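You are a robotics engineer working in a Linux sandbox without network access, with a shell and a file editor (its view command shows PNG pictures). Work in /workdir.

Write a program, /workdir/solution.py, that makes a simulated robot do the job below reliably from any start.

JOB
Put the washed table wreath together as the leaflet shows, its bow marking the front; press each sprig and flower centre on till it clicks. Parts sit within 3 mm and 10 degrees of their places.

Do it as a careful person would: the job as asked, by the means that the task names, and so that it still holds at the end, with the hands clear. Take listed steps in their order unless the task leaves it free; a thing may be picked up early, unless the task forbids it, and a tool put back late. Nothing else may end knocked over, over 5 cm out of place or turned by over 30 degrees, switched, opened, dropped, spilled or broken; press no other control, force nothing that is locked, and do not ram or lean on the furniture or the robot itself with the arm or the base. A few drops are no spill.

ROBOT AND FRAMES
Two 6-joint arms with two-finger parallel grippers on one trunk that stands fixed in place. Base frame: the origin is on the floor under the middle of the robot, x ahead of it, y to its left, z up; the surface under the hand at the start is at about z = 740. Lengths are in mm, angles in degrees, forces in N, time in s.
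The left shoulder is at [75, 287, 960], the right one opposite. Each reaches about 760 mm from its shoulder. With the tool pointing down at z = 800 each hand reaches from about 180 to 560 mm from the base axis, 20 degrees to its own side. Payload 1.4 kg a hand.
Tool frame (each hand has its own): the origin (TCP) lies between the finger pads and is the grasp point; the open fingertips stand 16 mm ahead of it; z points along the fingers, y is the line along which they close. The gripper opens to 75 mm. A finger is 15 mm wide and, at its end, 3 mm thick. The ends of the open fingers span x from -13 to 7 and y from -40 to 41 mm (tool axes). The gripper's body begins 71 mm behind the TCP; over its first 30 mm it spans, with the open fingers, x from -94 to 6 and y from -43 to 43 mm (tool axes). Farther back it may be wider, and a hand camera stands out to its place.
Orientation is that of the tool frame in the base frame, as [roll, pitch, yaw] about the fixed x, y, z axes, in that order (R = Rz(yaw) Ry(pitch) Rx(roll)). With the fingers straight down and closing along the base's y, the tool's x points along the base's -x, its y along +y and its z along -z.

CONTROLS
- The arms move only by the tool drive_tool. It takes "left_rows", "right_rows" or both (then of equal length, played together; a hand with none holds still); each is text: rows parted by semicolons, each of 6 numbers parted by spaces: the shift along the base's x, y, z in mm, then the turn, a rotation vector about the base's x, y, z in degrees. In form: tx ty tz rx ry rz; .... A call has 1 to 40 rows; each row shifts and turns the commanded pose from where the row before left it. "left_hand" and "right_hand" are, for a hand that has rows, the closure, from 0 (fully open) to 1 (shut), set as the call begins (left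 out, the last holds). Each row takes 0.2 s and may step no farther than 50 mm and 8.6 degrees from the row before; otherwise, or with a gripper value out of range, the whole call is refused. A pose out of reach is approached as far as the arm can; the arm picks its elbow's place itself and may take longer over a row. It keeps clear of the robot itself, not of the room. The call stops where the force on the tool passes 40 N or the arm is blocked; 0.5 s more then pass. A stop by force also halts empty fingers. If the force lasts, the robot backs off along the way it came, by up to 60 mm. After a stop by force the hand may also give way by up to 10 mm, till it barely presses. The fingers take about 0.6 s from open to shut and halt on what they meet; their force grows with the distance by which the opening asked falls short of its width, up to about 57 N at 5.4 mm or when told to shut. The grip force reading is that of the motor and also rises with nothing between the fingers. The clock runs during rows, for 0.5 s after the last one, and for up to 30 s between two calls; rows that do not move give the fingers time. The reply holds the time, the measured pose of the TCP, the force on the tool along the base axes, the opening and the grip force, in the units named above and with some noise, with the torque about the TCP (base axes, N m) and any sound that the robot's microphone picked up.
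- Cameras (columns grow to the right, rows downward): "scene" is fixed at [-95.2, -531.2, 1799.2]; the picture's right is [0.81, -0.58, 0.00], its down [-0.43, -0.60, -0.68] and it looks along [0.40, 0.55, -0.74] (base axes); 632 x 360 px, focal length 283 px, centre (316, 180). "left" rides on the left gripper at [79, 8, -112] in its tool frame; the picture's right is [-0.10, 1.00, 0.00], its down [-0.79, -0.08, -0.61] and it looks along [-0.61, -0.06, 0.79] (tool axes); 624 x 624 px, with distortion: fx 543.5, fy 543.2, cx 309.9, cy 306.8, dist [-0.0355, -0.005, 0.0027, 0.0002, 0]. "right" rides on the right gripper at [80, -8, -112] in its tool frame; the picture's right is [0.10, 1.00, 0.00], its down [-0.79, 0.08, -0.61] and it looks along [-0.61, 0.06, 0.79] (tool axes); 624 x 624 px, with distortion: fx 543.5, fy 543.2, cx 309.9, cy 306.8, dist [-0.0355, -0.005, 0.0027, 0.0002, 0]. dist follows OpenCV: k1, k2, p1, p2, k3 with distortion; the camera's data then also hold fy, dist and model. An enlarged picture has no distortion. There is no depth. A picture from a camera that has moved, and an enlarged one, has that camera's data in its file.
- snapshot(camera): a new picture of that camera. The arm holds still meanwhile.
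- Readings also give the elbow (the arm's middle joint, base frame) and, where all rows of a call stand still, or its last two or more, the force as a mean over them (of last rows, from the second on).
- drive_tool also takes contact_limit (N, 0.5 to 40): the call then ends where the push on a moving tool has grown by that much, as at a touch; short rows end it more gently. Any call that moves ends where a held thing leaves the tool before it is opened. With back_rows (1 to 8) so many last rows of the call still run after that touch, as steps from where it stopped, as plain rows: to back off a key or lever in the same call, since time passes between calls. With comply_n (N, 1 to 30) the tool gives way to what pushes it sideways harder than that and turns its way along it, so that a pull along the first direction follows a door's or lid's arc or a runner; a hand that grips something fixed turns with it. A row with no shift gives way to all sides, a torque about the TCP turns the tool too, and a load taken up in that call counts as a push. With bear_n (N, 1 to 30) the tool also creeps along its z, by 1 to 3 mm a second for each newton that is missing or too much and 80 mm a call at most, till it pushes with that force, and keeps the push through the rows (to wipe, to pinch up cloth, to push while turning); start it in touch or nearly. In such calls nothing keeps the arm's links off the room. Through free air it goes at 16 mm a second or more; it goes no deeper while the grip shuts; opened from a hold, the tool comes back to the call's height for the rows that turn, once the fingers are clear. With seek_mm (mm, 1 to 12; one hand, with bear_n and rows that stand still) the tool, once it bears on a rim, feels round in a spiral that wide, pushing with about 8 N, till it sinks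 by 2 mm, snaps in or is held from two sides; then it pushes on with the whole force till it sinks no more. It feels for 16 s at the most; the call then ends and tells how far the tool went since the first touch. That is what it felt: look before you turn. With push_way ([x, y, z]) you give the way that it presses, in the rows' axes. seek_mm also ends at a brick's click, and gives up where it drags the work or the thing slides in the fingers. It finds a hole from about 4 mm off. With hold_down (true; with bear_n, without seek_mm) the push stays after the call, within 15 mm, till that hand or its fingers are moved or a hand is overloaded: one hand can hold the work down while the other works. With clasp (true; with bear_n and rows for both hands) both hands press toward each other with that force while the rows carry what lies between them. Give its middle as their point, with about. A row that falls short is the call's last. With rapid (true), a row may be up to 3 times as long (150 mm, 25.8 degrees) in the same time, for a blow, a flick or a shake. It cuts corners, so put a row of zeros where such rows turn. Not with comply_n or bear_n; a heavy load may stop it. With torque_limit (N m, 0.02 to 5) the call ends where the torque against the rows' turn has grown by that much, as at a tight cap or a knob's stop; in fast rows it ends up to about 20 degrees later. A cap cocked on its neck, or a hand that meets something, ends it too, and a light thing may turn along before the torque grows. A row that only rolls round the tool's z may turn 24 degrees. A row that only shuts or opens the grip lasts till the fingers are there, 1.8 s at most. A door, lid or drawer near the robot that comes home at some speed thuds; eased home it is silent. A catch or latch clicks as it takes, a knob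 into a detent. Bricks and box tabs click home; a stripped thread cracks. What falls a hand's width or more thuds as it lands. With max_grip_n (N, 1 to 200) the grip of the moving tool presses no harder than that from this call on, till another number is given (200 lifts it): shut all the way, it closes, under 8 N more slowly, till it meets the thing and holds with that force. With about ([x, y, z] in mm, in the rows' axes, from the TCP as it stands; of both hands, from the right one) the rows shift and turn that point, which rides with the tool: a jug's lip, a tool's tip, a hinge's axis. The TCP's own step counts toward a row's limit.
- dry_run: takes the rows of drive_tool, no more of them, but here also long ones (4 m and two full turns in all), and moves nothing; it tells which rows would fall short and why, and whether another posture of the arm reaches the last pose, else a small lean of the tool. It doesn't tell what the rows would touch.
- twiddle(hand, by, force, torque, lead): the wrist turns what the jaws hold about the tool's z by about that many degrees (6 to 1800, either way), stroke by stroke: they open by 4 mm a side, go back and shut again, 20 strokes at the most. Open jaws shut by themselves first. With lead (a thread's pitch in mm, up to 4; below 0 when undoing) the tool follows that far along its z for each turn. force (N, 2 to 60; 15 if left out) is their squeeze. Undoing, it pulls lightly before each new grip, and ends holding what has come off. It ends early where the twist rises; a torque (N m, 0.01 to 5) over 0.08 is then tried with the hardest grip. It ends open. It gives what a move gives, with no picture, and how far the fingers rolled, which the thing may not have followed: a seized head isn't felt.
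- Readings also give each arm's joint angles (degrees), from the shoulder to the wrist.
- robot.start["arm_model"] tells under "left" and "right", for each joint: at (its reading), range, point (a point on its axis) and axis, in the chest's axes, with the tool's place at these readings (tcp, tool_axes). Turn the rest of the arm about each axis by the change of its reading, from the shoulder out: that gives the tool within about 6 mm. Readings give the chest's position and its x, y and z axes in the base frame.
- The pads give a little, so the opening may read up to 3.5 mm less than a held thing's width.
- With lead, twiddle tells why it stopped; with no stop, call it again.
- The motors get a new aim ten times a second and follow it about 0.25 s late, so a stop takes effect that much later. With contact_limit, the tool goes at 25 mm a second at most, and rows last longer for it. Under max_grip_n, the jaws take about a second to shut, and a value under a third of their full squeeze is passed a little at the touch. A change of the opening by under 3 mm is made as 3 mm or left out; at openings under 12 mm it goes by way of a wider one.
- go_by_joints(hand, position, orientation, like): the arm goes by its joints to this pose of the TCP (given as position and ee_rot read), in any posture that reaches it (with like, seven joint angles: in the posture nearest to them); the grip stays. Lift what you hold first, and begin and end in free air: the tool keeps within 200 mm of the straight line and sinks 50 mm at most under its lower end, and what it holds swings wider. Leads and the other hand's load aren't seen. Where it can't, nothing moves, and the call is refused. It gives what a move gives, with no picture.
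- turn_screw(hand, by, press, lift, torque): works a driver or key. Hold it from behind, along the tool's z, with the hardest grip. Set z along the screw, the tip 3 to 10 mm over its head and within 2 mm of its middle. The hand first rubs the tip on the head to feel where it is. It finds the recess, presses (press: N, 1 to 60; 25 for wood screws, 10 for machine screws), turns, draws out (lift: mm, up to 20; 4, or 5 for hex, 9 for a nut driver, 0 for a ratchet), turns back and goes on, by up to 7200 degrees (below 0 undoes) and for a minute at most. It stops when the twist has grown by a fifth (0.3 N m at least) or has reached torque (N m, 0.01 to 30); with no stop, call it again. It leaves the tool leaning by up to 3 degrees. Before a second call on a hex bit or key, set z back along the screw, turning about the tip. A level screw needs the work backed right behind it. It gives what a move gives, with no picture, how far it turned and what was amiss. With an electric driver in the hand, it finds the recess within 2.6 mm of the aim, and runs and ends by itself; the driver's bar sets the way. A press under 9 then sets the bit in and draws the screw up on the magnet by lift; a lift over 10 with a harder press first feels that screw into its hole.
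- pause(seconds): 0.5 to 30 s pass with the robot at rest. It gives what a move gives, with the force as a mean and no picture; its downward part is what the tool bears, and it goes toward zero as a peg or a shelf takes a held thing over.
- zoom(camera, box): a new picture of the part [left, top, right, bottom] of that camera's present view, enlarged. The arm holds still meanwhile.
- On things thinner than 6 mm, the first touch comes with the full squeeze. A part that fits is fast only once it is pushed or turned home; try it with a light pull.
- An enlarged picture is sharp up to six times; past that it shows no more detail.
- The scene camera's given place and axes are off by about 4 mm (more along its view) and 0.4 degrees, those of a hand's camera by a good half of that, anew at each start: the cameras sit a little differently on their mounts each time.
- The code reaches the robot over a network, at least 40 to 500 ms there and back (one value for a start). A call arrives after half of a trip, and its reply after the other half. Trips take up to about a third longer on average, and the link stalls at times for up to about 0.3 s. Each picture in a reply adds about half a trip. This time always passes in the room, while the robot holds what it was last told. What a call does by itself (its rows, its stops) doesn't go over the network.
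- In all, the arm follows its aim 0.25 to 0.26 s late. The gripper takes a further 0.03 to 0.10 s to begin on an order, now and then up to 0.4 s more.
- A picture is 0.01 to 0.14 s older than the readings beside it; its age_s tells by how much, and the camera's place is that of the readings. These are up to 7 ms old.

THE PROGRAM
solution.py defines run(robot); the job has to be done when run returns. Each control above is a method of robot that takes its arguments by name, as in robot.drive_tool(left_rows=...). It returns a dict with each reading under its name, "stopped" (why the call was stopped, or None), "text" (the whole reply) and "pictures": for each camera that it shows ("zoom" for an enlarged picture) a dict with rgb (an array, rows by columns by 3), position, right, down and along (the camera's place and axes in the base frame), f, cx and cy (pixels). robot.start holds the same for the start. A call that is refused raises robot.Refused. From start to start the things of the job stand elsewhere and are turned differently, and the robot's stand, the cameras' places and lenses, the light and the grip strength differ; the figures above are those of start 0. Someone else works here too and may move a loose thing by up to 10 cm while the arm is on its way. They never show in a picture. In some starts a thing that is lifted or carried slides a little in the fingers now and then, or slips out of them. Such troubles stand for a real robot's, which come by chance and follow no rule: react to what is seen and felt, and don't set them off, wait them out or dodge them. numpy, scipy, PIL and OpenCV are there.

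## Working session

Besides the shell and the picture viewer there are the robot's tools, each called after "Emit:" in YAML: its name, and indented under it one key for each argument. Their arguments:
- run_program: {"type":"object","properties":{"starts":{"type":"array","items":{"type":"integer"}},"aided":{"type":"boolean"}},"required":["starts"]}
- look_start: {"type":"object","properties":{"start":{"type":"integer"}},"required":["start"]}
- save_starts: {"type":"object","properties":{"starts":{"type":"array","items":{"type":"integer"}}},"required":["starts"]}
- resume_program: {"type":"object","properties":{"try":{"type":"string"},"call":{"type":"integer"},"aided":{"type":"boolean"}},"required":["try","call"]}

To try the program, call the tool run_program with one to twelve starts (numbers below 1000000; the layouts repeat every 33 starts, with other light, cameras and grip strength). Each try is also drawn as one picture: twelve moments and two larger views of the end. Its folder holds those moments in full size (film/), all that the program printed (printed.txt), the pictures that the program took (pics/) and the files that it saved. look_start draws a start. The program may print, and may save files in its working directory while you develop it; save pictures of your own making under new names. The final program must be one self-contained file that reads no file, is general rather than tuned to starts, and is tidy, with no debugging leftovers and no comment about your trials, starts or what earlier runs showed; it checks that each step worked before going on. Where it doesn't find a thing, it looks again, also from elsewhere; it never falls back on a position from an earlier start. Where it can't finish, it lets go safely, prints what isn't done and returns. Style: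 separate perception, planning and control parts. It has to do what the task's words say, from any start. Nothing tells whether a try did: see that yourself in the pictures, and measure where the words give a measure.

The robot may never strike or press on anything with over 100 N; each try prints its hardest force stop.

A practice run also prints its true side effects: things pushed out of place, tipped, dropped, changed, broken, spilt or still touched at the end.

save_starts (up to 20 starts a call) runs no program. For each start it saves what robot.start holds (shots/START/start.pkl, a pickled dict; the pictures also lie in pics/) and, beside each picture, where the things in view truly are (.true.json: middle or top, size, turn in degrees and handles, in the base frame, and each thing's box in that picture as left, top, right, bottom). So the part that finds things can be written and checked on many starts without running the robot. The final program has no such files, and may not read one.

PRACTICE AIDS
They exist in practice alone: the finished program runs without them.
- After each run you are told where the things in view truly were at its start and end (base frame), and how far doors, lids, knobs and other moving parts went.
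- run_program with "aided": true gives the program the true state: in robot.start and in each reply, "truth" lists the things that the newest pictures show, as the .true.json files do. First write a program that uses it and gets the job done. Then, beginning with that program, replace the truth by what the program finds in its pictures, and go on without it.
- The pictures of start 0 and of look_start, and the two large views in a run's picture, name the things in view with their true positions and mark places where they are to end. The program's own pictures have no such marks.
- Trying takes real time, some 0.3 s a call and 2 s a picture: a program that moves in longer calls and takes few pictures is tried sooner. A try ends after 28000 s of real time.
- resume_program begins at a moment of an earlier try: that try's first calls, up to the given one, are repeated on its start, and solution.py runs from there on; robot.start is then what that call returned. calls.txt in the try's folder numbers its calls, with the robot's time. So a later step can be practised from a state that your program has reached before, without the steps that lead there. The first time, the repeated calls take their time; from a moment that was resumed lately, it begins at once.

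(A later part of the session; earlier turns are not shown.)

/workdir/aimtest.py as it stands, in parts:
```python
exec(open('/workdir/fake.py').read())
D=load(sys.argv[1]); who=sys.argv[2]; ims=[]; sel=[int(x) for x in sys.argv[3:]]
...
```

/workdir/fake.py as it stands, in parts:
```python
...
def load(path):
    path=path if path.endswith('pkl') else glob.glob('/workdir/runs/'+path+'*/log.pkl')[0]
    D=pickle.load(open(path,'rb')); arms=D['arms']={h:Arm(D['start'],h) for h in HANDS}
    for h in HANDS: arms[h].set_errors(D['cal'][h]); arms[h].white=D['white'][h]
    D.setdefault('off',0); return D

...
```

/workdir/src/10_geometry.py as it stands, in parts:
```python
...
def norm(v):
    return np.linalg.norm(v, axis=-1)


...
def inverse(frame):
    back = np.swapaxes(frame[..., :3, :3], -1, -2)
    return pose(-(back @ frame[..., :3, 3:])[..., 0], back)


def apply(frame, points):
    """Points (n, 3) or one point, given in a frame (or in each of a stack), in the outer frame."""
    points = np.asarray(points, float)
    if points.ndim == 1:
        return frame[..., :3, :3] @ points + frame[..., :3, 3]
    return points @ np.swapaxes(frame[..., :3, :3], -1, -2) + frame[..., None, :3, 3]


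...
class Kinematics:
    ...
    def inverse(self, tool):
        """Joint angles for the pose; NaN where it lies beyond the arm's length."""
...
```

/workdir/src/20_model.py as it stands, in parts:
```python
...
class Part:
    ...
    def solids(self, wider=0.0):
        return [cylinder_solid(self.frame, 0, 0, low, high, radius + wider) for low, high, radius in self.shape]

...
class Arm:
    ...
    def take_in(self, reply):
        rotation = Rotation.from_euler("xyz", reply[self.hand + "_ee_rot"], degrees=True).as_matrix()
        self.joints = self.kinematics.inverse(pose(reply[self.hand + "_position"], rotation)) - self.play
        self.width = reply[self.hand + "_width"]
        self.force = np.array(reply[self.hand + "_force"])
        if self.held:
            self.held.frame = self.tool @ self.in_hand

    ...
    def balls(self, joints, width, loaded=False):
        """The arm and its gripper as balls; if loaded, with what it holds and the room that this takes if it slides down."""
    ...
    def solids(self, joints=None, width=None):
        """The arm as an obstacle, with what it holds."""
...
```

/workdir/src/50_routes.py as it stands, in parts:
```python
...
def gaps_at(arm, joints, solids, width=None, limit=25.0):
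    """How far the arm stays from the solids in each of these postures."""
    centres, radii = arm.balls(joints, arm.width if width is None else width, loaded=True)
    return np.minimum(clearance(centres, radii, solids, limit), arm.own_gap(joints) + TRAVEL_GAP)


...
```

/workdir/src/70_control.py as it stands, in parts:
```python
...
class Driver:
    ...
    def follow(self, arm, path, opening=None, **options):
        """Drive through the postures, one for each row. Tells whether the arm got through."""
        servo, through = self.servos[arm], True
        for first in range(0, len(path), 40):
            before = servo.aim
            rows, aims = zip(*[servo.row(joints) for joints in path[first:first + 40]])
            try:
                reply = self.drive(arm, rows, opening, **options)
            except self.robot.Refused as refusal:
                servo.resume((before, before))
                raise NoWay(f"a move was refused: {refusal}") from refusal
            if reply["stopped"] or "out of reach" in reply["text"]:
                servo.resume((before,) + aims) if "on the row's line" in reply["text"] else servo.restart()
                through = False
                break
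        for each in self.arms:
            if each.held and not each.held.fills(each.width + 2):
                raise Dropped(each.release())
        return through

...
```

```bash
cd /workdir && cat src/55_holds.py
```

```text
# ======================================================================================
# PLANNING: how to hold a part, hand it over, and bring it to its seat
# ======================================================================================

SPINS = np.arange(0.0, 360.0, 15.0)
RISE = 62.0
HOVER = 50.0
PRESS_RISE = 28.0
BACK_OFF = 60.0
WIDE_OPEN = 75.0


@dataclass(frozen=True)
class Hold:
    """The part's axis, at this height, passes through a point (x, z) between the pads. At pitch 0 the
    fingers come from the part's top, at 90 from its side; leaning by 90 they close on its two ends."""
    width: float
    height: float
    pitch: float
    point: tuple
    cost: float = 0.0
    lean: float = 0.0

    def tools(self, spins):
        """The tool in the part's frame, turned about the part's axis by these angles."""
        rotation = tool_down(spins, self.pitch, self.lean)
        return pose(self.height * Z - rotation @ [self.point[0], 0, self.point[1]], rotation)


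class ActualHold:
    """The hold that an arm really has on its part."""

    def __init__(self, arm):
        self.width, self.tool, self.cost = arm.hold.width, inverse(arm.in_hand), 0.0

    def tools(self, spins):
        return pose(rotation=turn(Z, spins)) @ self.tool


def tip_hold(width, tips, pitch, cost):
    """A hold from above with the fingertips this far over the part's underside."""
    aside = np.clip(pitch / 10, -3, 3)
    return Hold(width, tips + (6.5 - abs(aside)) * abs(np.sin(np.radians(pitch))), pitch, (aside, 16.0), cost + (pitch / 25)**2)


HOLDS = {
    "candle": [Hold(50, 64, pitch, (0, 6), (pitch / 30)**2) for pitch in (0, 15, 30, 45, -15)],
    "flower": [tip_hold(48, tips, pitch, cost) for tips, cost in ((-2, 0), (1.5, 2)) for pitch in (0, 10, 20, 30, 38, 45, -12)],
    "centre": [tip_hold(18, tips, pitch, cost) for tips, cost in ((3.5, 0), (7, 4)) for pitch in (0, 10, 20, 30, 38, 45, -12)],
    "sprig": [Hold(32, height, pitch, (0, 8), cost) for height, cost in ((22, 0), (36, 1), (49, 0)) for pitch in range(-165, 181, 15)],
}

# Ways to fetch a sprig that lies awkwardly: askew, with the very fingertips, or by its two ends.
ROUGH_HOLDS = [Hold(width, 36, side * pitch, (0, ahead), 1 + (lean / 22)**2 + (ahead - 8) / 2, sense * lean)
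               for width, lean in ((32, 0), (38, 15), (47, 30), (62, 45)) for sense in ((-1, 1) if lean else (1,))
               for side in (-1, 1) for pitch in (37, 43, 50, 60, 75, 90, 105, 120, 130, 137, 143) for ahead in (8, 13)]
ROUGH_HOLDS += [Hold(61, 30.5, pitch, (0, 9), 4, lean) for lean in (-90, 90) for pitch in (0, 7)]

# How the shut fingertips stand over a part's top, to press it home.
OVER_TOP = 4.0
PRESSES = {family: [Hold(0, SHAPES[family][-1][1] + OVER_TOP, pitch, (np.sign(pitch) * 6.0, 16.0)) for pitch in (-10, 10, 18, 26, 35)]
           for family in ("sprig", "centre")}


@dataclass
class Grip:
    """An arm's way to take a part from where it rests, or to put it there."""
    arm: Arm
    hold: Hold
    spin: float
    opening: float
    cost: float


def strain(arm, joints):
    """How awkward a posture is."""
    stretch = (np.maximum(0, 40 - joints[..., 2]) / 6)**2
    return np.maximum(0, 20 - arm.margin(joints))**2 / 60 + (joints[..., 5] / 75)**2 + ((joints[..., 4] - 90) / 35)**2 + stretch


def find_grips(arm, frame, holds, world, rise, without=None, slacks=(15, 9)):
    """For each hold, the best way to have the fingers on a part in this frame, coming straight down."""
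    tools = frame @ np.concatenate([hold.tools(SPINS) for hold in holds])
    index = np.flatnonzero(tools[:, 2, 2] < -0.35)
    joints = arm.solve(shifted(tools[index, None], np.array([0, 10, 25, rise])[:, None] * Z))
    reachable = arm.margin(joints).min(1, initial=99) > 3
    index, joints = index[reachable], joints[reachable]
    best, groups = {}, world.groups(without)
    for width in {hold.width for hold in holds}:
        chosen = np.array([holds[i // len(SPINS)].width == width for i in index], bool)
        postures = joints[chosen].reshape(-1, 6)

        def gaps(opening):
            balls = arm.balls(postures, opening)
            return np.array([clearance(*balls, solids, 12.0) for solids in groups] + [arm.own_gap(postures)]).reshape(5, -1, 4).min(2)
        if not chosen.any():
            continue
        shut = gaps(width)
        shut[3] = np.minimum(shut[3], clearance(*arm.balls(joints[chosen, -1], WIDE_OPEN), groups[3], 12.0) + 3)
        for opening in {min(width + slack, WIDE_OPEN) for slack in slacks}:
            floor, fixed, loose, room, own = np.minimum(shut, gaps(opening))
            costs = (strain(arm, joints[chosen]).max(1) + np.maximum(0, 6 - fixed)**2 / 3 + np.maximum(0, 6 - loose)**2 / 4
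                     + np.maximum(0, 12 - room)**2 / 10 + np.maximum(0, 1.2 - floor) * 6 + np.maximum(0, 14 - opening + width) / 2)
            for i, cost, fine in zip(index[chosen], costs, (floor > 0.3) & (fixed > -1) & (loose > -6) & (room > 2) & (own > 0)):
                hold = holds[i // len(SPINS)]
                if fine and (hold not in best or cost + hold.cost < best[hold].cost):
                    best[hold] = Grip(arm, hold, SPINS[i % len(SPINS)], opening, cost + hold.cost)
    return sorted(best.values(), key=lambda grip: grip.cost)


def seat_grips(arm, seat, world, holds=None):
    holds = holds or [hold for hold in HOLDS[FAMILY[seat.kind]] if abs(hold.pitch) < 50 and (hold.height > 40 or hold.width != 32)]
    grips = find_grips(arm, seat.frame(world.ring), holds, world, seat.depth + HOVER, slacks=(9,))
    for grip in grips:
        grip.cost += (angle_between(grip.hold.tools(0.0)[:3, 2], -Z) / 36)**4
    return sorted(grips, key=lambda grip: grip.cost)


def plan_presses(seat, arms, world):
    """Ways to press on the part on this seat, the best first: near at hand, and with little twist on the joints."""
    frame = seat.frame(world.ring)
    grips = [grip for arm in arms for grip in find_grips(arm, frame, PRESSES[FAMILY[seat.kind]], world, PRESS_RISE, slacks=(0,))]
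    for grip in grips:
        joints = grip.arm.solve(frame @ grip.hold.tools(grip.spin))
        grip.cost += (np.abs(grip.arm.yielding(joints, frame[:3, 3])).max() / 0.2)**2 + travel(grip.arm.joints, joints) / 12
    return sorted(grips, key=lambda grip: grip.cost)


@lru_cache(maxsize=None)
def meeting_gaps(hand, hold, other_hold):
    """For each spin of a second gripper on a part that this hand holds, how far the two stay apart
    while the second comes in open, and while the first lets go and leaves."""
    def balls(hand, tools, width, back):
        centres, radii = gripper_balls(hand, round(width))
        return apply(tools, centres - back * Z), radii
    first, second, other = hold.tools(0.0), other_hold.tools(SPINS), HANDS[1 - HANDS.index(hand)]
    gaps = ball_gap(*balls(hand, first, hold.width, 0), *balls(other, second, other_hold.width, 0))
    near = gaps > 3
    for back in (0, 15, 35) if near.any() else ():
        coming = ball_gap(*balls(hand, first, hold.width, 0), *balls(other, second[near], min(other_hold.width + 18, 75), back))
        going = ball_gap(*balls(hand, first, min(hold.width + 12, 75), back), *balls(other, second[near], other_hold.width, 0))
        gaps[near] = np.min([gaps[near], coming, going], 0)
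    return gaps


def meeting_cost(hand, hold, other_hold):
    if abs(hold.height - other_hold.height) < 18:
        return np.inf
    gap = meeting_gaps(hand, hold, other_hold).max()
    return 6 + max(0, 12 - gap)**2 / 8 if gap > 3.5 else np.inf


@dataclass
class Meeting:
    """Where one hand passes a part to the other."""
    giver: Arm
    taker: Arm
    hold: Hold
    spin: float
    joints: np.ndarray


def plan_meeting(giver, giver_hold, taker, hold, world):
    """A place in the air where both arms reach the part with ease and stay clear of each other."""
    gaps = meeting_gaps(giver.hand, giver_hold, hold)
    spins = np.flatnonzero(gaps > 3.5)
    spots = np.stack(grid((320, 380, 440), (-90, -20, 50, 120), (915, 965, 1020)), 1)
    turns = tool_down(*grid(np.arange(0, 360, 20), np.arange(-15, 106, 15), np.arange(-60, 61, 20)))
    tools = pose(spots[:, None], turns[None]).reshape(-1, 4, 4)
    gives = giver.solve(tools)
    easy = giver.margin(gives) > 8
    tools, gives = tools[easy], gives[easy]
    others = (tools @ inverse(giver_hold.tools(0.0)))[:, None] @ hold.tools(SPINS[spins])
    takes = taker.solve(others)
    costs = (strain(giver, gives) + (tools[:, 2, 3] - 915) / 70)[:, None] + strain(taker, takes) + np.maximum(0, 12 - gaps[spins])**2 / 8
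    solids, back = world.solids(), pose(-BACK_OFF * Z)
    for i, k in zip(*np.unravel_index(np.argsort(np.where(taker.margin(takes) > 8, costs, np.inf), axis=None)[:300], costs.shape)):
        give, take = np.array([gives[i], giver.solve(tools[i] @ back)]), np.array([takes[i, k], taker.solve(others[i, k] @ back)])
        if min(giver.margin(give).min(), taker.margin(take).min()) < 5:
            continue
        links = min(ball_gap(*giver.link_balls(give[0]), *taker.balls(take[0], 50)), ball_gap(*taker.link_balls(take[0]), *giver.balls(give[0], 50)))
        room = gaps_at(taker, take[1:], giver.solids(give[0], giver_hold.width), WIDE_OPEN)[0]
        if links > 15 and room > 5 and min(gaps_at(giver, give, solids, 50, limit=30).min(), gaps_at(taker, take, solids, 50, limit=30).min()) > 22:
            return Meeting(giver, taker, hold, SPINS[spins[k]], gives[i])
    return None


@dataclass
class Errand:
    """A part's way: one hand picks it, it may change hands, and it ends on a seat or on a spare spot of the table."""
    part: Part
    pick: Grip
    meetings: list
    put: Grip
    seat: Seat = None
    spot: np.ndarray = None


def chains(pick, put):
    """Ways from a pick to a put, as (cost, the holds taken in changing hands)."""
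    if pick.arm is put.arm and pick.hold == put.hold:
        return [(pick.cost + put.cost, [])]
    if pick.hold not in HOLDS["sprig"]:
        return []
    hand = pick.arm.hand
    if pick.arm is not put.arm:
        return [(pick.cost + put.cost + meeting_cost(hand, pick.hold, put.hold), [put.hold])]
    other = HANDS[1 - HANDS.index(hand)]
    return [(pick.cost + put.cost + meeting_cost(hand, pick.hold, hold) + meeting_cost(other, hold, put.hold) + 4, [hold, put.hold])
            for hold in HOLDS["sprig"] if hold.height == 22 and abs(hold.pitch) >= 90 and hold.pitch % 30 == 0]


def best_of_each_height(grips, count):
    return [grip for height in {grip.hold.height for grip in grips} for grip in [g for g in grips if g.hold.height == height][:count]]


def plan_picks(part, holds, arms, world, shunned):
    """The best grips on a part; those that have been tried in vain (part, hand, hold) cost more."""
    picks = []
    for arm in arms:
        grips = find_grips(arm, part.frame, holds, world, RISE, part)
        for grip in grips:
            grip.cost += 4 * shunned.count((part, arm.hand, grip.hold)) + sum(entry[0] is part for entry in shunned)
        picks += best_of_each_height(sorted(grips, key=lambda grip: grip.cost), 6)
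    return picks


def plan_errand(parts, seats, arms, world, shunned):
    """The easiest way to bring one of the parts to one of the seats, or at least nearer to that."""
    puts = {seat: [grip for arm in arms for grip in best_of_each_height(seat_grips(arm, seat, world), 3 if seat.kind in ("berry", "leaf") else 5)] for seat in seats}
    options = [(cost, part, pick, holds, put, seat) for part in parts for pick in plan_picks(part, HOLDS[part.family], arms, world, shunned)
               for seat in seats if seat.kind == part.kind for put in puts[seat] for cost, holds in chains(pick, put) if cost < np.inf]
    errands = []
    for cost, part, pick, holds, put, seat in sorted(options, key=lambda option: option[0])[:25]:
        takers = [arms[(arms.index(pick.arm) + k + 1) % 2] for k in range(len(holds))]
        meetings = [plan_meeting(*step, world) for step in zip([pick.arm] + takers, [pick.hold] + holds, takers, holds)]
        if all(meetings):
            errands.append((cost, Errand(part, pick, meetings, put, seat)))
            break
    if not errands or errands[0][0] > 26:
        errands += plan_staging(parts, [put for grips in puts.values() for put in grips], arms, world, shunned)
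    if not errands:
        in_the_way = [other for other in world.loose if other not in parts and min(norm(other.middle - part.middle) for part in parts) < 190]
        errands = plan_staging(in_the_way, None, arms, world, shunned)
    if not errands:
        raise NoWay(f"no way found to bring a {parts[0].kind} part to its place")
    return min(errands, key=lambda pair: pair[0])[1]


def spare_spots(world, arms, count):
    """Free places in the trays and on the bare table between them and the ring, the nearest to these arms first."""
    edges = [apply(tray, rectangle(TRAY_HALF)) for tray in world.trays] + [apply(world.ring, hoops((0, PLATE_RADIUS), count=16))]
    hull = cv2.convexHull(np.vstack(edges)[:, :2].astype(np.float32))
    spots = world.bare[np.array([cv2.pointPolygonTest(hull, spot[:2], True) > 12 for spot in world.bare], bool)]
    spots = spots[cKDTree(world.bare).query_ball_point(spots, 32.0, return_length=True) >= 28]
    inner = np.stack(grid(np.arange(-108, 109, 12), np.arange(-63, 64, 9), [TRAY_Z]), 1)
    spots = np.vstack([spots] + [apply(tray, inner) for tray in world.trays])
    spots = spots[clearance(spots[:, None] + 5 * Z, 0.0, world.fixtures() + world.part_solids(), 40.0) > 34]
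    chosen = []
    for spot in spots[np.argsort(np.max([norm((spots - arm.kinematics.base)[:, :2]) for arm in arms], 0))]:
        if len(chosen) < count and all(norm(spot - other) > 45 for other in chosen):
            chosen.append(spot)
    return chosen


def plan_staging(parts, puts, arms, world, shunned):
    """Ways, with their costs, to set one of the parts down where it is easier to take on to one of the puts.
    Without puts the farthest part is only to be got out of the way."""
    picks = {part: plan_picks(part, HOLDS[part.family] + ROUGH_HOLDS * (not part.upright), arms, world, shunned) for part in parts}
    ranked = sorted(filter(picks.get, parts), key=lambda part: min(grip.cost for grip in picks[part]) if puts else -part.middle[0])
    found, bound = [], np.inf
    for part in ranked[:2 if puts else 1]:
        tilt, height = RESTS[part.family][-1 if part.family in ("sprig", "flower") else 0]
        for spot, yaw in product(spare_spots(world, arms, 7), range(0, 360, 45) if tilt else [0]):
            frame = resting_frames(part.family, np.r_[spot + height * Z, yaw, tilt])
            ways = [(pick.cost + down.cost + 10, pick, down) for arm in arms for own in [[pick for pick in picks[part] if pick.arm is arm]] if own
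                    for down in find_grips(arm, frame, [pick.hold for pick in own], world, RISE, part, (12,)) for pick in own if pick.hold == down.hold]
            cost, pick, down = min(ways, key=lambda way: way[0], default=(np.inf, None, None))
            if cost < bound and puts:
                again = [grip for arm in arms for grip in best_of_each_height(find_grips(arm, frame, HOLDS[part.family], world, RISE, part, (15,)), 3)]
                cost += min((onward for grip in again for put in puts for onward, _ in chains(grip, put)), default=np.inf)
            if cost < bound:
                found, bound = [(cost, Errand(part, pick, [], down, spot=frame))], cost
                if cost < pick.cost + (24 if tilt else 15):
                    return found
    return found


def plan_setting_down(arm, world):
    """A spare spot for what the arm holds, as the part's frame there and the arm's grip.
    If the fingers reach below the part, it is let go a little above the spot."""
    family, options = arm.held.family, []
    for spot in spare_spots(world, [arm], 12):
        for tilt, height in RESTS[family][-1:] if family == "flower" else RESTS[family]:
            for yaw, lift in zip(*grid(range(0, 360, 45) if tilt else [0], (0, 5, 12))):
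                frame = resting_frames(family, np.r_[spot + (height + lift) * Z, yaw, tilt])
                options += [(grip.cost + lift + 12 * (family == "sprig" and not tilt), frame, grip)
                            for grip in find_grips(arm, frame, [ActualHold(arm)], world, RISE, slacks=(12,))]
        if options and min(option[0] for option in options) < 8:
            break
    if not options:
        raise NoWay(f"no spare spot found for a {arm.held.kind} part")
    return min(options, key=lambda option: option[0])[1:]


class Search:
    """Where the seat may be, around the place aimed at, given the spots at which the part didn't go on."""

    def __init__(self, spread, capture):
        self.spots = np.stack(grid(*[np.arange(-7, 7.1, 0.5)] * 2, [0]), 1)
        self.chance = (1 + (norm(self.spots) / spread)**2 / 4)**-3
        self.capture = capture

    def caught(self, spots):
        return 0.92 / (1 + np.exp(np.minimum((norm(self.spots - spots[..., None, :]) - self.capture) / 0.25, 50)))

    def best(self):
        return self.spots[(self.caught(self.spots) @ self.chance).argmax()]

    def missed(self, spot):
        self.chance = self.chance * (1 - self.caught(spot * [1, 1, 0]))
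```

```bash
cd /workdir && cat > /tmp/ps.py <<'E'
import re,glob,sys,numpy as np
rows=[]
for f in sorted(sum([glob.glob(f'/workdir/runs/{r}_*/notes.txt') for r in sys.argv[1:]],[])):
    kind=None
    for l in open(f):
        if l.startswith('ERRAND'): kind=l.split()[3]
        if l.strip().startswith('press'):
            w=l.split(); P=[(np.array(list(map(float,a.split()))),int(b),c) for a,b,c in re.findall(r'\[([^\]]*)\]f(-?\d+)([*!]*)',l)]
            i=[k for k,p in enumerate(P) if p[1]>=10]
            if not i: print('no force',f[14:26],l[:150].strip()); continue
            b=P[i[0]-1][0] if i[0] else P[0][0]; sl=[np.hypot(*(P[k][0]-b)[:2]) for k in i]
            rows.append((f[14:26],w[1],kind,w[2]=='True',w[4],w[5],len(i),sl,b,P[i[-1]][0]-b,[P[k][1] for k in i]))
print(len(rows),sum(r[3] for r in rows))
import collections
for kind in ('berry','leaf','centre'):
    R=[r for r in rows if r[2]==kind]; print(kind,len(R),collections.Counter(r[6] for r in R if r[3]),'slide ok',np.percentile([r[7][-1] for r in R if r[3]],[50,90,99,100]).round(1))
for r in rows:
    if not r[3] or r[6]>2 or r[7][-1]>5: print(*r[:7],np.round(r[7],1),r[8],r[9].round(1),r[10])
E
python3 /tmp/ps.py 020 021 022 | cut -c1-170
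```

```text
no force 020_start68/ press 334 True True r p35 c21 [-1.5 -1.2 14.0]f3 [0.4 -0.2 6.5]f-1 [0.5 -0.2 2.2]f1 [0.1 -0.1 1.7]f4 [2.9 2.5 2.5]f1*! [-0.7 0.8 1.4]f2
no force 020_start68/ press 721 False True r p10 c12 [-0.0 -1.0 15.0]f2 [-1.0 -0.7 4.8]f-1 [-0.6 0.8 2.6]f1 [-1.0 0.3 0.5]f3 [-1.5 0.5 0.0]f7! [-0.3 -0.6 -0.4]f8
no force 020_start71/ press 692 True True r p35 c17 [-1.3 0.8 16.7]f2 [1.0 -1.3 6.1]f-0 [1.8 0.2 1.5]f0 [1.5 -0.2 1.4]f6 [3.5 1.4 1.2]f1*! [1.1 1.5 1.4]f1
no force 020_start77/ press 783 True True r p35 c19 [-1.2 0.5 15.9]f2 [0.5 -0.4 6.9]f1 [0.5 -0.1 1.1]f-0 [0.4 -0.1 0.2]f2 [2.0 3.7 1.2]f1*! [0.0 0.9 0.1]f0
no force 021_start16/ press 381 True True l p35 c23 [-4.1 0.7 5.2]f1 [0.0 0.5 6.9]f1 [3.0 -0.0 3.2]f1 [1.1 0.4 1.6]f4 [4.8 -2.5 3.3]f0*! [-1.1 -0.8 1.7]f1
no force 021_start16/ press 604 True True l p35 c24 [-4.1 3.2 5.2]f-0 [-0.1 0.8 6.5]f-1 [1.3 -1.1 2.6]f-1 [2.2 -1.7 2.1]f5 [5.7 -4.8 3.4]f1*! [1.0 -0.8 1.5]f2
no force 021_start16/ press 809 True True l p35 c27 [-1.0 0.5 14.9]f2 [-0.7 -0.7 6.4]f0 [1.8 -1.1 2.4]f-0 [0.9 -1.7 1.0]f4 [5.8 -5.2 3.2]f1*! [-0.5 -1.0 0.7]f-0
no force 021_start16/ press 884 False True l p35 c23 [-1.1 1.6 16.4]f2 [0.2 0.8 6.1]f0 [1.5 -1.3 2.5]f0 [1.3 -1.2 1.2]f4 [6.6 -4.3 2.9]f1! [3.7 -1.0 1.6]f1
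no force 021_start16/ press 895 True True l p35 c21 [-4.2 1.3 11.5]f1 [-4.0 -0.5 2.9]f-1 [-0.5 -0.1 2.3]f0 [-0.9 -0.2 1.1]f5 [3.9 -3.0 2.8]f1*! [-2.1 -1.3 1.0]f1
no force 021_start19/ press 745 True True r p35 c21 [0.9 -0.3 17.5]f1 [0.4 -0.6 7.0]f-0 [0.4 1.0 2.1]f-1 [-0.4 0.9 0.4]f4 [2.1 1.8 0.8]f0*! [0.7 0.4 0.5]f1
404 392
berry 147 Counter({1: 138, 2: 3}) slide ok [2.6 4.7 6.5 7.4]
leaf 138 Counter({1: 132}) slide ok [2.5 4.1 5.6 5.9]
centre 119 Counter({1: 113, 2: 6}) slide ok [2.1 3.4 5.7 6.7]
020_start67/ 276 berry True r p26 1 [5.3] [0.5 0.6 0.8] [-3.6 -3.9 -4.9] [17]
020_start69/ 206 berry False l p26 3 [2.4 1.1 3.6] [ 2.5 -0.6  3.1] [ -3.3   1.5 -10.4] [14, 22, 24]
020_start69/ 219 berry False l p35 1 [2.3] [4.1 0.9 2.5] [-1.5  1.8 -3.5] [16]
020_start70/ 706 centre True r p26 2 [2.8 5.7] [1.7 0.8 1.3] [-4.7 -3.3 -9.6] [16, 22]
020_start74/ 245 berry False l p18 4 [ 6.5  8.1 10.5 12.5] [0.  0.3 1.1] [ -9.4   8.2 -11.5] [18, 20, 26, 26]
020_start74/ 256 berry True l p10 1 [5.4] [0.5 0.8 0.1] [-3.3  4.3 -3. ] [17]
020_start74/ 358 leaf False l p10 2 [2.8 3.5] [0.7 0.5 1. ] [-2.7  2.3 -2.6] [10, 12]
021_start16/ 535 leaf True l p26 1 [5.9] [ 1.1 -0.8  1.5] [-5.7 -1.5 -6.6] [16]
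021_start19/ 318 berry True l p26 1 [5.4] [0.6 0.8 1.9] [-4.3  3.2 -5.7] [17]
021_start20/ 376 leaf True r p18 1 [5.] [-0.   0.2  1.2] [-2.6 -4.3 -4.5] [16]
021_start21/ 144 berry True r p26 2 [4.2 7.4] [1.4 2.  0.5] [-5.2 -5.3 -6.6] [16, 21]
021_start69/ 149 berry False l p10 4 [3.8 3.5 1.8 1. ] [-0.2  0.7  3.4] [ 0.5  0.9 -8.7] [18, 23, 28, 30]
021_start69/ 568 leaf False l p26 3 [1.9 1.5 4.1] [ 4.6 -1.   3.2] [-4.1 -0.4 -9.3] [16, 21, 25]
021_start69/ 580 leaf False l p35 1 [1.5] [ 1.9 -0.1  3. ] [-0.7  1.3 -4.1] [18]
021_start69/ 593 leaf False l p35 2 [3.5 5.9] [2.3 1.4 3.1] [-5.5  2.  -6.6] [18, 23]
021_start69/ 606 leaf False l p35 1 [2.7] [3.9 0.6 2.5] [-1.9  1.9 -3.5] [16]
021_start69/ 618 leaf False l p35 1 [2.5] [1.8 0.7 3. ] [-1.3  2.1 -3.4] [17]
022_start12/ 266 berry True l p26 1 [5.] [ 2.2 -0.3  1.2] [-3.7  3.4 -5.4] [16]
022_start14/ 450 leaf True r p26 1 [5.7] [ 0.7 -0.4  0.6] [-3.9 -4.1 -6.2] [15]
022_start49/ 782 centre True l p18 2 [4.6 6.7] [ 0.1 -0.6  1.5] [-6.7 -0.3 -7.8] [16, 21]
022_start51/ 257 berry True r p26 1 [7.2] [2.5 0.7 1.3] [-5.6 -4.6 -6.3] [17]
022_start53/ 309 berry False l p10 4 [ 6.3  6.9  9.2 10.9] [-0.8  0.7  1.2] [-10.1   4.1 -11.3] [16, 22, 26, 29]
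022_start53/ 323 berry False l p10 4 [ 7.1  7.6  9.7 11.4] [-5.   2.3  1.3] [-10.7   3.9 -11. ] [16, 22, 26, 28]
022_start53/ 553 leaf True l p18 1 [5.4] [ 0.9 -0.6  1.2] [-4.6  2.8 -5. ] [16]
022_start54/ 144 berry True r p26 2 [2.7 5.4] [ 0.9 -0.   0.5] [-3.9 -3.8 -6.1] [16, 22]
022_start55/ 736 centre True r p26 2 [2.7 5.4] [1.1 2.4 1.4] [-4.5 -2.9 -8.5] [16, 22]
```

```bash
cd /workdir && cat > /tmp/mt.py <<'E'
exec(open('/workdir/fake.py').read())
import re
names=['grip']*200
for f in sorted(glob.glob('/workdir/runs/02[012]_*/notes.txt')):
    ns=[int(m) for m in re.findall(r'! call (\d+) .*would meet the other',open(f).read())]
    if not ns: continue
    D=load(f.replace('notes.txt','log.pkl')); C={k:r for k,n,r in D['calls']}
    for n in ns:
        r=C[n]; A=D['arms']
        for a in A.values(): a.take_in(r)
        (c1,r1),(c2,r2)=[a.balls(a.joints,a.width) for a in A.values()]
        G=norm(c1[:,None]-c2[None])-r1[:,None]-r2[None]; i,j=np.unravel_index(G.argmin(),G.shape)
        nm=lambda a,c,i: f'link{i-len(c)+9}' if i>=len(c)-9 else str(apply(inverse(a.tool),c[i]).round())
        sg=[gaps_at(a,a.joints[None],b.solids(),limit=100)[0] for a,b in (list(A.values()),list(A.values())[::-1])]
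        msg=[str(v) for k,v in r.items() if 'out of reach' in k][0]
        print(f[14:26],n,round(G.min()),nm(A['left'],c1,i),nm(A['right'],c2,j),np.round(sg),[a.width for a in A.values()],msg[:14],msg[-90:-40])
E
python3 /tmp/mt.py | cut -c1-220; cat src/50_routes.py
```

```text
020_start68/ 718 31 [-74. -52. -60.] link3 [19. 20.] [74.8, 0.0] row 2 (row 2:  row 2 (row 2: the arm would meet the oth
020_start74/ 355 36 link0 link8 [34. 30.] [0.0, 75.0] row 4 (row 4:  row 4 (row 4: the arm would meet the othe
020_start74/ 356 36 link0 link8 [33. 30.] [0.0, 75.0] row 1 (row 1:  row 1 (row 1: the arm would meet the oth
021_start14/ 480 18 [-71.  50. -47.] link8 [17. -8.] [74.9, 30.4] row 10 (row 10 row 10 (row 10: the arm would meet the oth
021_start16/ 293 24 link6 [-71.  50. -47.] [-2. 12.] [29.8, 74.8] row 2 (row 2:  row 2 (row 2: the arm would meet the oth
021_start16/ 303 26 link7 [-55.  47. -35.] [-1. 14.] [29.7, 74.8] row 2 (row 2:  row 2 (row 2: the arm would meet the oth
021_start16/ 313 28 link6 [-71.  51. -47.] [ 1. 15.] [29.7, 74.8] row 2 (row 2:  row 2 (row 2: the arm would meet the oth
021_start16/ 324 26 link6 [-71.  50. -47.] [ 0. 14.] [29.7, 74.8] row 2 (row 2:  row 2 (row 2: the arm would meet the oth
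021_start16/ 335 28 link6 [-71.  50. -47.] [ 2. 16.] [29.5, 74.8] row 2 (row 2:  row 2 (row 2: the arm would meet the oth
021_start16/ 622 22 [-71. -51. -47.] link5 [21. -1.] [74.8, 45.8] row 1 (row 1:  row 1 (row 1: the arm would meet the oth
021_start16/ 623 21 [-71. -51. -47.] link5 [20. -1.] [74.8, 45.8] row 1 (row 1:  row 1 (row 1: the arm would meet the othe
021_start16/ 632 15 [ -6. -39.  15.] link7 [5. 4.] [74.8, 45.8] row 2 (row 2:  row 2 (row 2: the arm would meet the oth
022_start49/ 475 20 link8 link5 [17. 17.] [75.1, 30.2] row 8 (row 8:  row 8 (row 8: the arm would meet the othe
022_start49/ 626 19 [-71. -50. -47.] link7 [15. -7.] [74.8, 45.8] row 5 (row 5:  row 5 (row 5: the arm would meet the othe
022_start49/ 627 19 [-71. -50. -47.] link7 [15. -7.] [74.8, 45.8] row 1 (row 1:  row 1 (row 1: the arm would meet the othe
022_start49/ 629 19 [-71. -50. -47.] link7 [15. -6.] [74.8, 45.8] row 1 (row 1:  row 1 (row 1: the arm would meet the oth
022_start49/ 630 19 [-71. -51. -47.] link7 [14. -6.] [74.8, 45.8] row 1 (row 1:  row 1 (row 1: the arm would meet the oth
022_start49/ 631 19 [-71. -50. -47.] link7 [14. -6.] [74.8, 45.8] row 1 (row 1:  row 1 (row 1: the arm would meet the oth
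022_start49/ 632 19 [-71. -50. -47.] link7 [14. -6.] [74.8, 45.8] row 1 (row 1:  row 1 (row 1: the arm would meet the othe
022_start49/ 633 20 [-74. -52. -60.] link7 [15.  1.] [74.8, 45.8] row 3 (row 3:  row 3 (row 3: the arm would meet the oth
022_start49/ 634 20 [-74. -51. -60.] link7 [16.  1.] [74.8, 45.8] row 1 (row 1:  row 1 (row 1: the arm would meet the oth
022_start69/ 674 19 [-71. -50. -47.] link6 [17.  4.] [74.8, 16.4] row 9 (row 9:  row 9 (row 9: the arm would meet the oth
022_start69/ 680 20 [-71. -50. -47.] link6 [13. -2.] [74.8, 27.2] row 6 (row 6:  row 6 (row 6: the arm would meet the oth


# ======================================================================================
# PLANNING: routes through free air, and places to look from
# ======================================================================================

class NoWay(Exception):
    """A step can't be planned, or didn't go as planned."""


class Dropped(NoWay):
    """A part has left the fingers."""

    def __init__(self, part):
        super().__init__(f"a {part.kind} part slipped out of the fingers")
        self.part = part


class Moved(NoWay):
    """A part isn't where it was last seen."""

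    def __init__(self, part):
        super().__init__(f"a {part.kind} part is no longer where it was seen")
        self.part = part


TRAVEL_GAP = 14.0
ORIENTATIONS = tool_down(*grid(np.arange(0, 360, 15), np.arange(-30, 76, 12.5), np.arange(-30, 31, 15)))


def gaps_at(arm, joints, solids, width=None, limit=25.0):
    """How far the arm stays from the solids in each of these postures."""
    centres, radii = arm.balls(joints, arm.width if width is None else width, loaded=True)
    return np.minimum(clearance(centres, radii, solids, limit), arm.own_gap(joints) + TRAVEL_GAP)


def joint_line(first, second, step=2.0):
    count = int(np.ceil(np.abs(second - first).max() / step)) + 1
    return first + (second - first) * np.linspace(0, 1, count + 1)[1:, None]


def travel(first, second):
    """A measure for the length of a move between postures."""
    return norm((second - first) * [1, 1, 0.8, 0.6, 0.5, 0.4])


def lifted(arm, joints):
    """Postures above this one, some of them drawn in toward the shoulder."""
    tool = arm.tool_at(joints)
    up, back = grid((35, 70, 110, 160), (0, 40, 90))
    higher = arm.solve(shifted(tool, up[:, None] * Z - back[:, None] * unit((tool[:3, 3] - arm.kinematics.base) * [1, 1, 0])))
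    return list(higher[arm.margin(higher) > 2]) + [joints + [0, -step, 0, 0, 0, 0] for step in (8, 18)]


class Passage:
    """The free air for one arm between two postures. Only close to an end, and only toward
    a group of solids that is near at that end, may the way be tighter than usual."""

    def __init__(self, arm, goal, groups):
        self.arm, self.ends, self.groups = arm, np.array([arm.joints, goal]), groups
        self.tightest, self.known = self.gaps(self.ends) - 1.0, {}

    def gaps(self, joints):
        balls = self.arm.balls(joints, self.arm.width, loaded=True)
        return np.stack([clearance(*balls, solids, TRAVEL_GAP) for solids in self.groups] + [self.arm.own_gap(joints) + TRAVEL_GAP], -1)

    def free(self, first, second):
        key = frozenset((first.tobytes(), second.tobytes()))
            postures = joint_line(first, second)
            away = np.maximum(travel(postures[:, None], self.ends) - 8, 0)
            self.known[key] = (self.gaps(postures) >= (self.tightest + away[..., None]).min(1).clip(max=TRAVEL_GAP)).all()

    def plain_route(self):
        """Postures to pass, the goal last: straight if that is free, else over the top; None if both are blocked."""
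        start, goal = self.ends
        if self.free(start, goal):
            return [goal]
        home, outs, ins = self.arm.home, lifted(self.arm, start), lifted(self.arm, goal)
        routes = [[via] for via in outs + ins + [home]] + [[a, b] for a in outs + [home] for b in ins + [home]]
        routes = [[start] + route + [goal] for route in routes + [[a, home, b] for a in outs for b in ins]]
        routes.sort(key=lambda route: sum(map(travel, route, route[1:])) + 5 * len(route))
        return next((route[1:] for route in routes if all(map(self.free, route, route[1:]))), None)

    def winding_route(self):
        """A route found by growing trees of random steps from both ends till they meet; None if they don't."""
        rng, trees = np.random.default_rng(0), [[[end]] for end in self.ends]

        def nearest(tree, joints):
            return min(tree, key=lambda branch: travel(branch[-1], joints))
        for side in (0, 1) * 400:
            wish = (self.ends[side] + self.arm.home) / 2 + 35 * rng.normal(size=6)
            branch = nearest(trees[side], wish)
            step = branch[-1] + (wish - branch[-1]) * rng.uniform(4, 16) / travel(branch[-1], wish)
            if self.arm.margin(step) > 2 and self.free(branch[-1], step):
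                trees[side].append(branch + [step])
                if self.free(step, nearest(trees[1 - side], step)[-1]):
                    return self.shortened(nearest(trees[0], step) + nearest(trees[1], step)[::-1])
        return None

    def shortened(self, route):
        kept = [0]
        while kept[-1] < len(route) - 1:
            kept.append(next(index for index in range(len(route) - 1, 0, -1) if self.free(route[kept[-1]], route[index])))
        return [route[index] for index in kept[1:]]


def viewpoints(arm, target, distances, solids, rows=(-130,), gap=TRAVEL_GAP + 4):
    """Free postures whose camera has the target at these distances and picture rows; also the cameras."""
    distance, row = grid(distances, rows)
    sights = unit(np.c_[0 * row, row, np.full(len(row), 543.0)]) * distance[:, None]
    spots = apply(arm.mount, sights)
    tools = pose(target - np.einsum("oij,sj->osi", ORIENTATIONS, spots), ORIENTATIONS[:, None]).reshape(-1, 4, 4)
    joints = arm.solve(tools)
    joints = joints[arm.margin(joints) > 4]
    joints = joints[gaps_at(arm, joints, solids, limit=gap + 1) > gap]
    return joints, arm.tool_at(joints) @ arm.mount


def elevation(cameras, target):
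    return 90 - angle_between(cameras[..., :3, 3] - target, Z)


def in_short_order(start, postures):
    """The postures in an order that needs little travel."""
    left, ordered = list(postures), []
    while left:
        start = left.pop(int(np.argmin([travel(start, joints) for joints in left])))
        ordered.append(start)
    return ordered


def varied_views(arm, ring, solids, count):
    """Postures that see the ring and differ from each other as much as they can."""
    middle = apply(ring, RING_TOP * Z)
    joints, cameras = viewpoints(arm, middle, (250, 310, 380), solids, rows=(-110,), gap=28)
    joints = joints[(elevation(cameras, middle) > 33) & (arm.margin(joints) > 9) & (np.abs(joints[:, 4] - 90) < 42)]
    chosen = [joints[norm(joints - joints.mean(0)).argmin()]]
    while len(chosen) < count:
        chosen.append(joints[np.min([norm((joints - c) * [1.5, 1, 1, 1, 1, 0.6]) for c in chosen], 0).argmax()])
    return chosen


def seen_by(cameras, points, open_fingers=True):
    """For each hand camera and each point, whether it shows the point beside or between the fingers."""
    local = apply(inverse(cameras), points)
    across, down = np.abs(local[..., 0] / local[..., 2]), local[..., 1] / local[..., 2]
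    return (local[..., 2] > 0) & (down > -0.5) & (((across < 0.5) & (down < -0.2)) | (open_fingers & (across < 0.17) & (down < 0.25)))


def close_views(arm, part, over, solids):
    """Postures near the one over a part that see it from above, and from half-way up and another side."""
    joints, cameras = viewpoints(arm, part.middle, (200, 260), solids, rows=(-120,))
    if not len(joints):
        return []
    rise, way = elevation(cameras, part.middle), travel(joints, over) / 2
    change = angle_between(cameras[:, :3, 3] - part.middle, apply(arm.tool_at(over), arm.mount[:3, 3]) - part.middle)
    return [joints[np.argmin(way + np.abs(rise - 48) - np.minimum(change, 45))], joints[np.argmin(way - rise)]]


def covering_views(arm, cells, solids, most, distances=(270, 350, 440)):
    """Postures from which the cells are all seen steeply, if they can be, and twice."""
    aims = cells[np.linspace(0, len(cells) - 1, min(len(cells), 14)).astype(int)]
    joints, cameras = map(np.concatenate, zip(*[viewpoints(arm, aim, distances, solids, rows=(-190,)) for aim in aims]))
    sight = cameras[:, None, :3, 3] - cells
    worth = seen_by(cameras, cells, not arm.held) * np.clip(unit(sight)[..., 2] - 0.45, 0, 0.45) * np.clip(380 / norm(sight), 0, 1)
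    worth *= (1 - np.abs(joints[:, 4] - 90) / 250 - np.abs(joints[:, 5]) / 900)[:, None]
    lacking, chosen = np.ones(len(cells)), []
    while len(chosen) < most:
        best = int((worth @ lacking**2).argmax())
        if chosen and worth[best] @ lacking**2 < 0.004 * len(cells):
            break
        chosen.append(joints[best])
        lacking *= 1 - 1.6 * worth[best]
        worth[norm(cameras[:, :3, 3] - cameras[best, :3, 3]) < 50] = 0
    return in_short_order(arm.joints, chosen)


def side_views(helper, holder, target, solids, world, count):
    """Postures from which the helper sees the lower end of what the holder holds, from differing sides."""
    mouth, radius, is_sprig = holder.held.frame[:3, 3], holder.held.shape[0][2], holder.held.family == "sprig"
    joints, cameras = viewpoints(helper, (mouth + target) / 2, (190, 260, 340), solids, rows=(-150,))
    low = np.abs(elevation(cameras, mouth) - 25) < 23
    joints, eyes, rise = joints[low], cameras[low, :3, 3], elevation(cameras[low], mouth)
    if not len(joints):
        return []
    blinds = [solid for part in world.fitted for solid in part.solids()]
    greens = [solid for part in world.fitted + world.loose if is_sprig and part.kind == "leaf" for solid in part.solids(8.0)]

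    def sight_gap(point, start):
        lines = point + unit(eyes - point)[:, None] * np.arange(start, 150, 5.0)[:, None]
        return np.minimum(clearance(lines, 0.0, blinds, 6.0), ball_gap(lines, np.zeros(lines.shape[1]), *holder.balls(holder.joints, holder.width)))
    behind = mouth + unit(mouth - eyes)[:, None] * np.arange(0, 500, 12.0)[:, None]
    costs = (strain(helper, joints) + norm(eyes - mouth) / 120 + ((rise - 17) / (10 if is_sprig else 18))**2 + travel(helper.joints, joints) / 80
             + np.clip(4 - sight_gap(mouth, radius + 3), 0, 6) * 2 + np.clip(3 - sight_gap(target, 8), 0, 3)
             + np.clip(4 - clearance(behind, 0.0, greens, 6.0), 0, 8) / 3)
    sides, chosen = [bearing(holder.tool[:3, 0] if abs(holder.tool[2, 0]) < 0.9 else holder.tool[:3, 2])], []
    for _ in range(count):
        alike = np.cos(np.radians(bearing(eyes - mouth) - sides[-1]))**2
        best = (costs + 6 * alike).argmin()
        if chosen and (alike[best] > 0.7 or costs[best] > 14):
            break
        chosen.append(joints[best])
        sides.append(bearing(eyes[best] - mouth))
    return chosen


def run_up(arm, tool, pivot, rise):
    """Gives postures for heights over a pose. On the way down the tool turns a little about the pivot,
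    so that every joint keeps moving."""
    def postures(heights, turns):
        return arm.solve(pose(pivot + heights[:, None] * Z, from_rotvec(turns * heights[:, None] / rise)) @ pose(-pivot) @ tool)
    turns = np.stack(grid(*[np.linspace(-0.32, 0.32, 7) * rise] * 3), 1)
    starts = postures(np.full(len(turns), rise), turns)
    moves = np.abs(starts - arm.solve(tool))
    worth = np.minimum(moves / (rise / 8), 1).min(1) - 0.2 * moves.max(1) / rise - 0.1 * norm(turns) / rise
    best = turns[np.where(arm.margin(starts) > 0.5, worth, -9).argmax()]
    return lambda *heights: postures(np.linspace(*heights), best)
```

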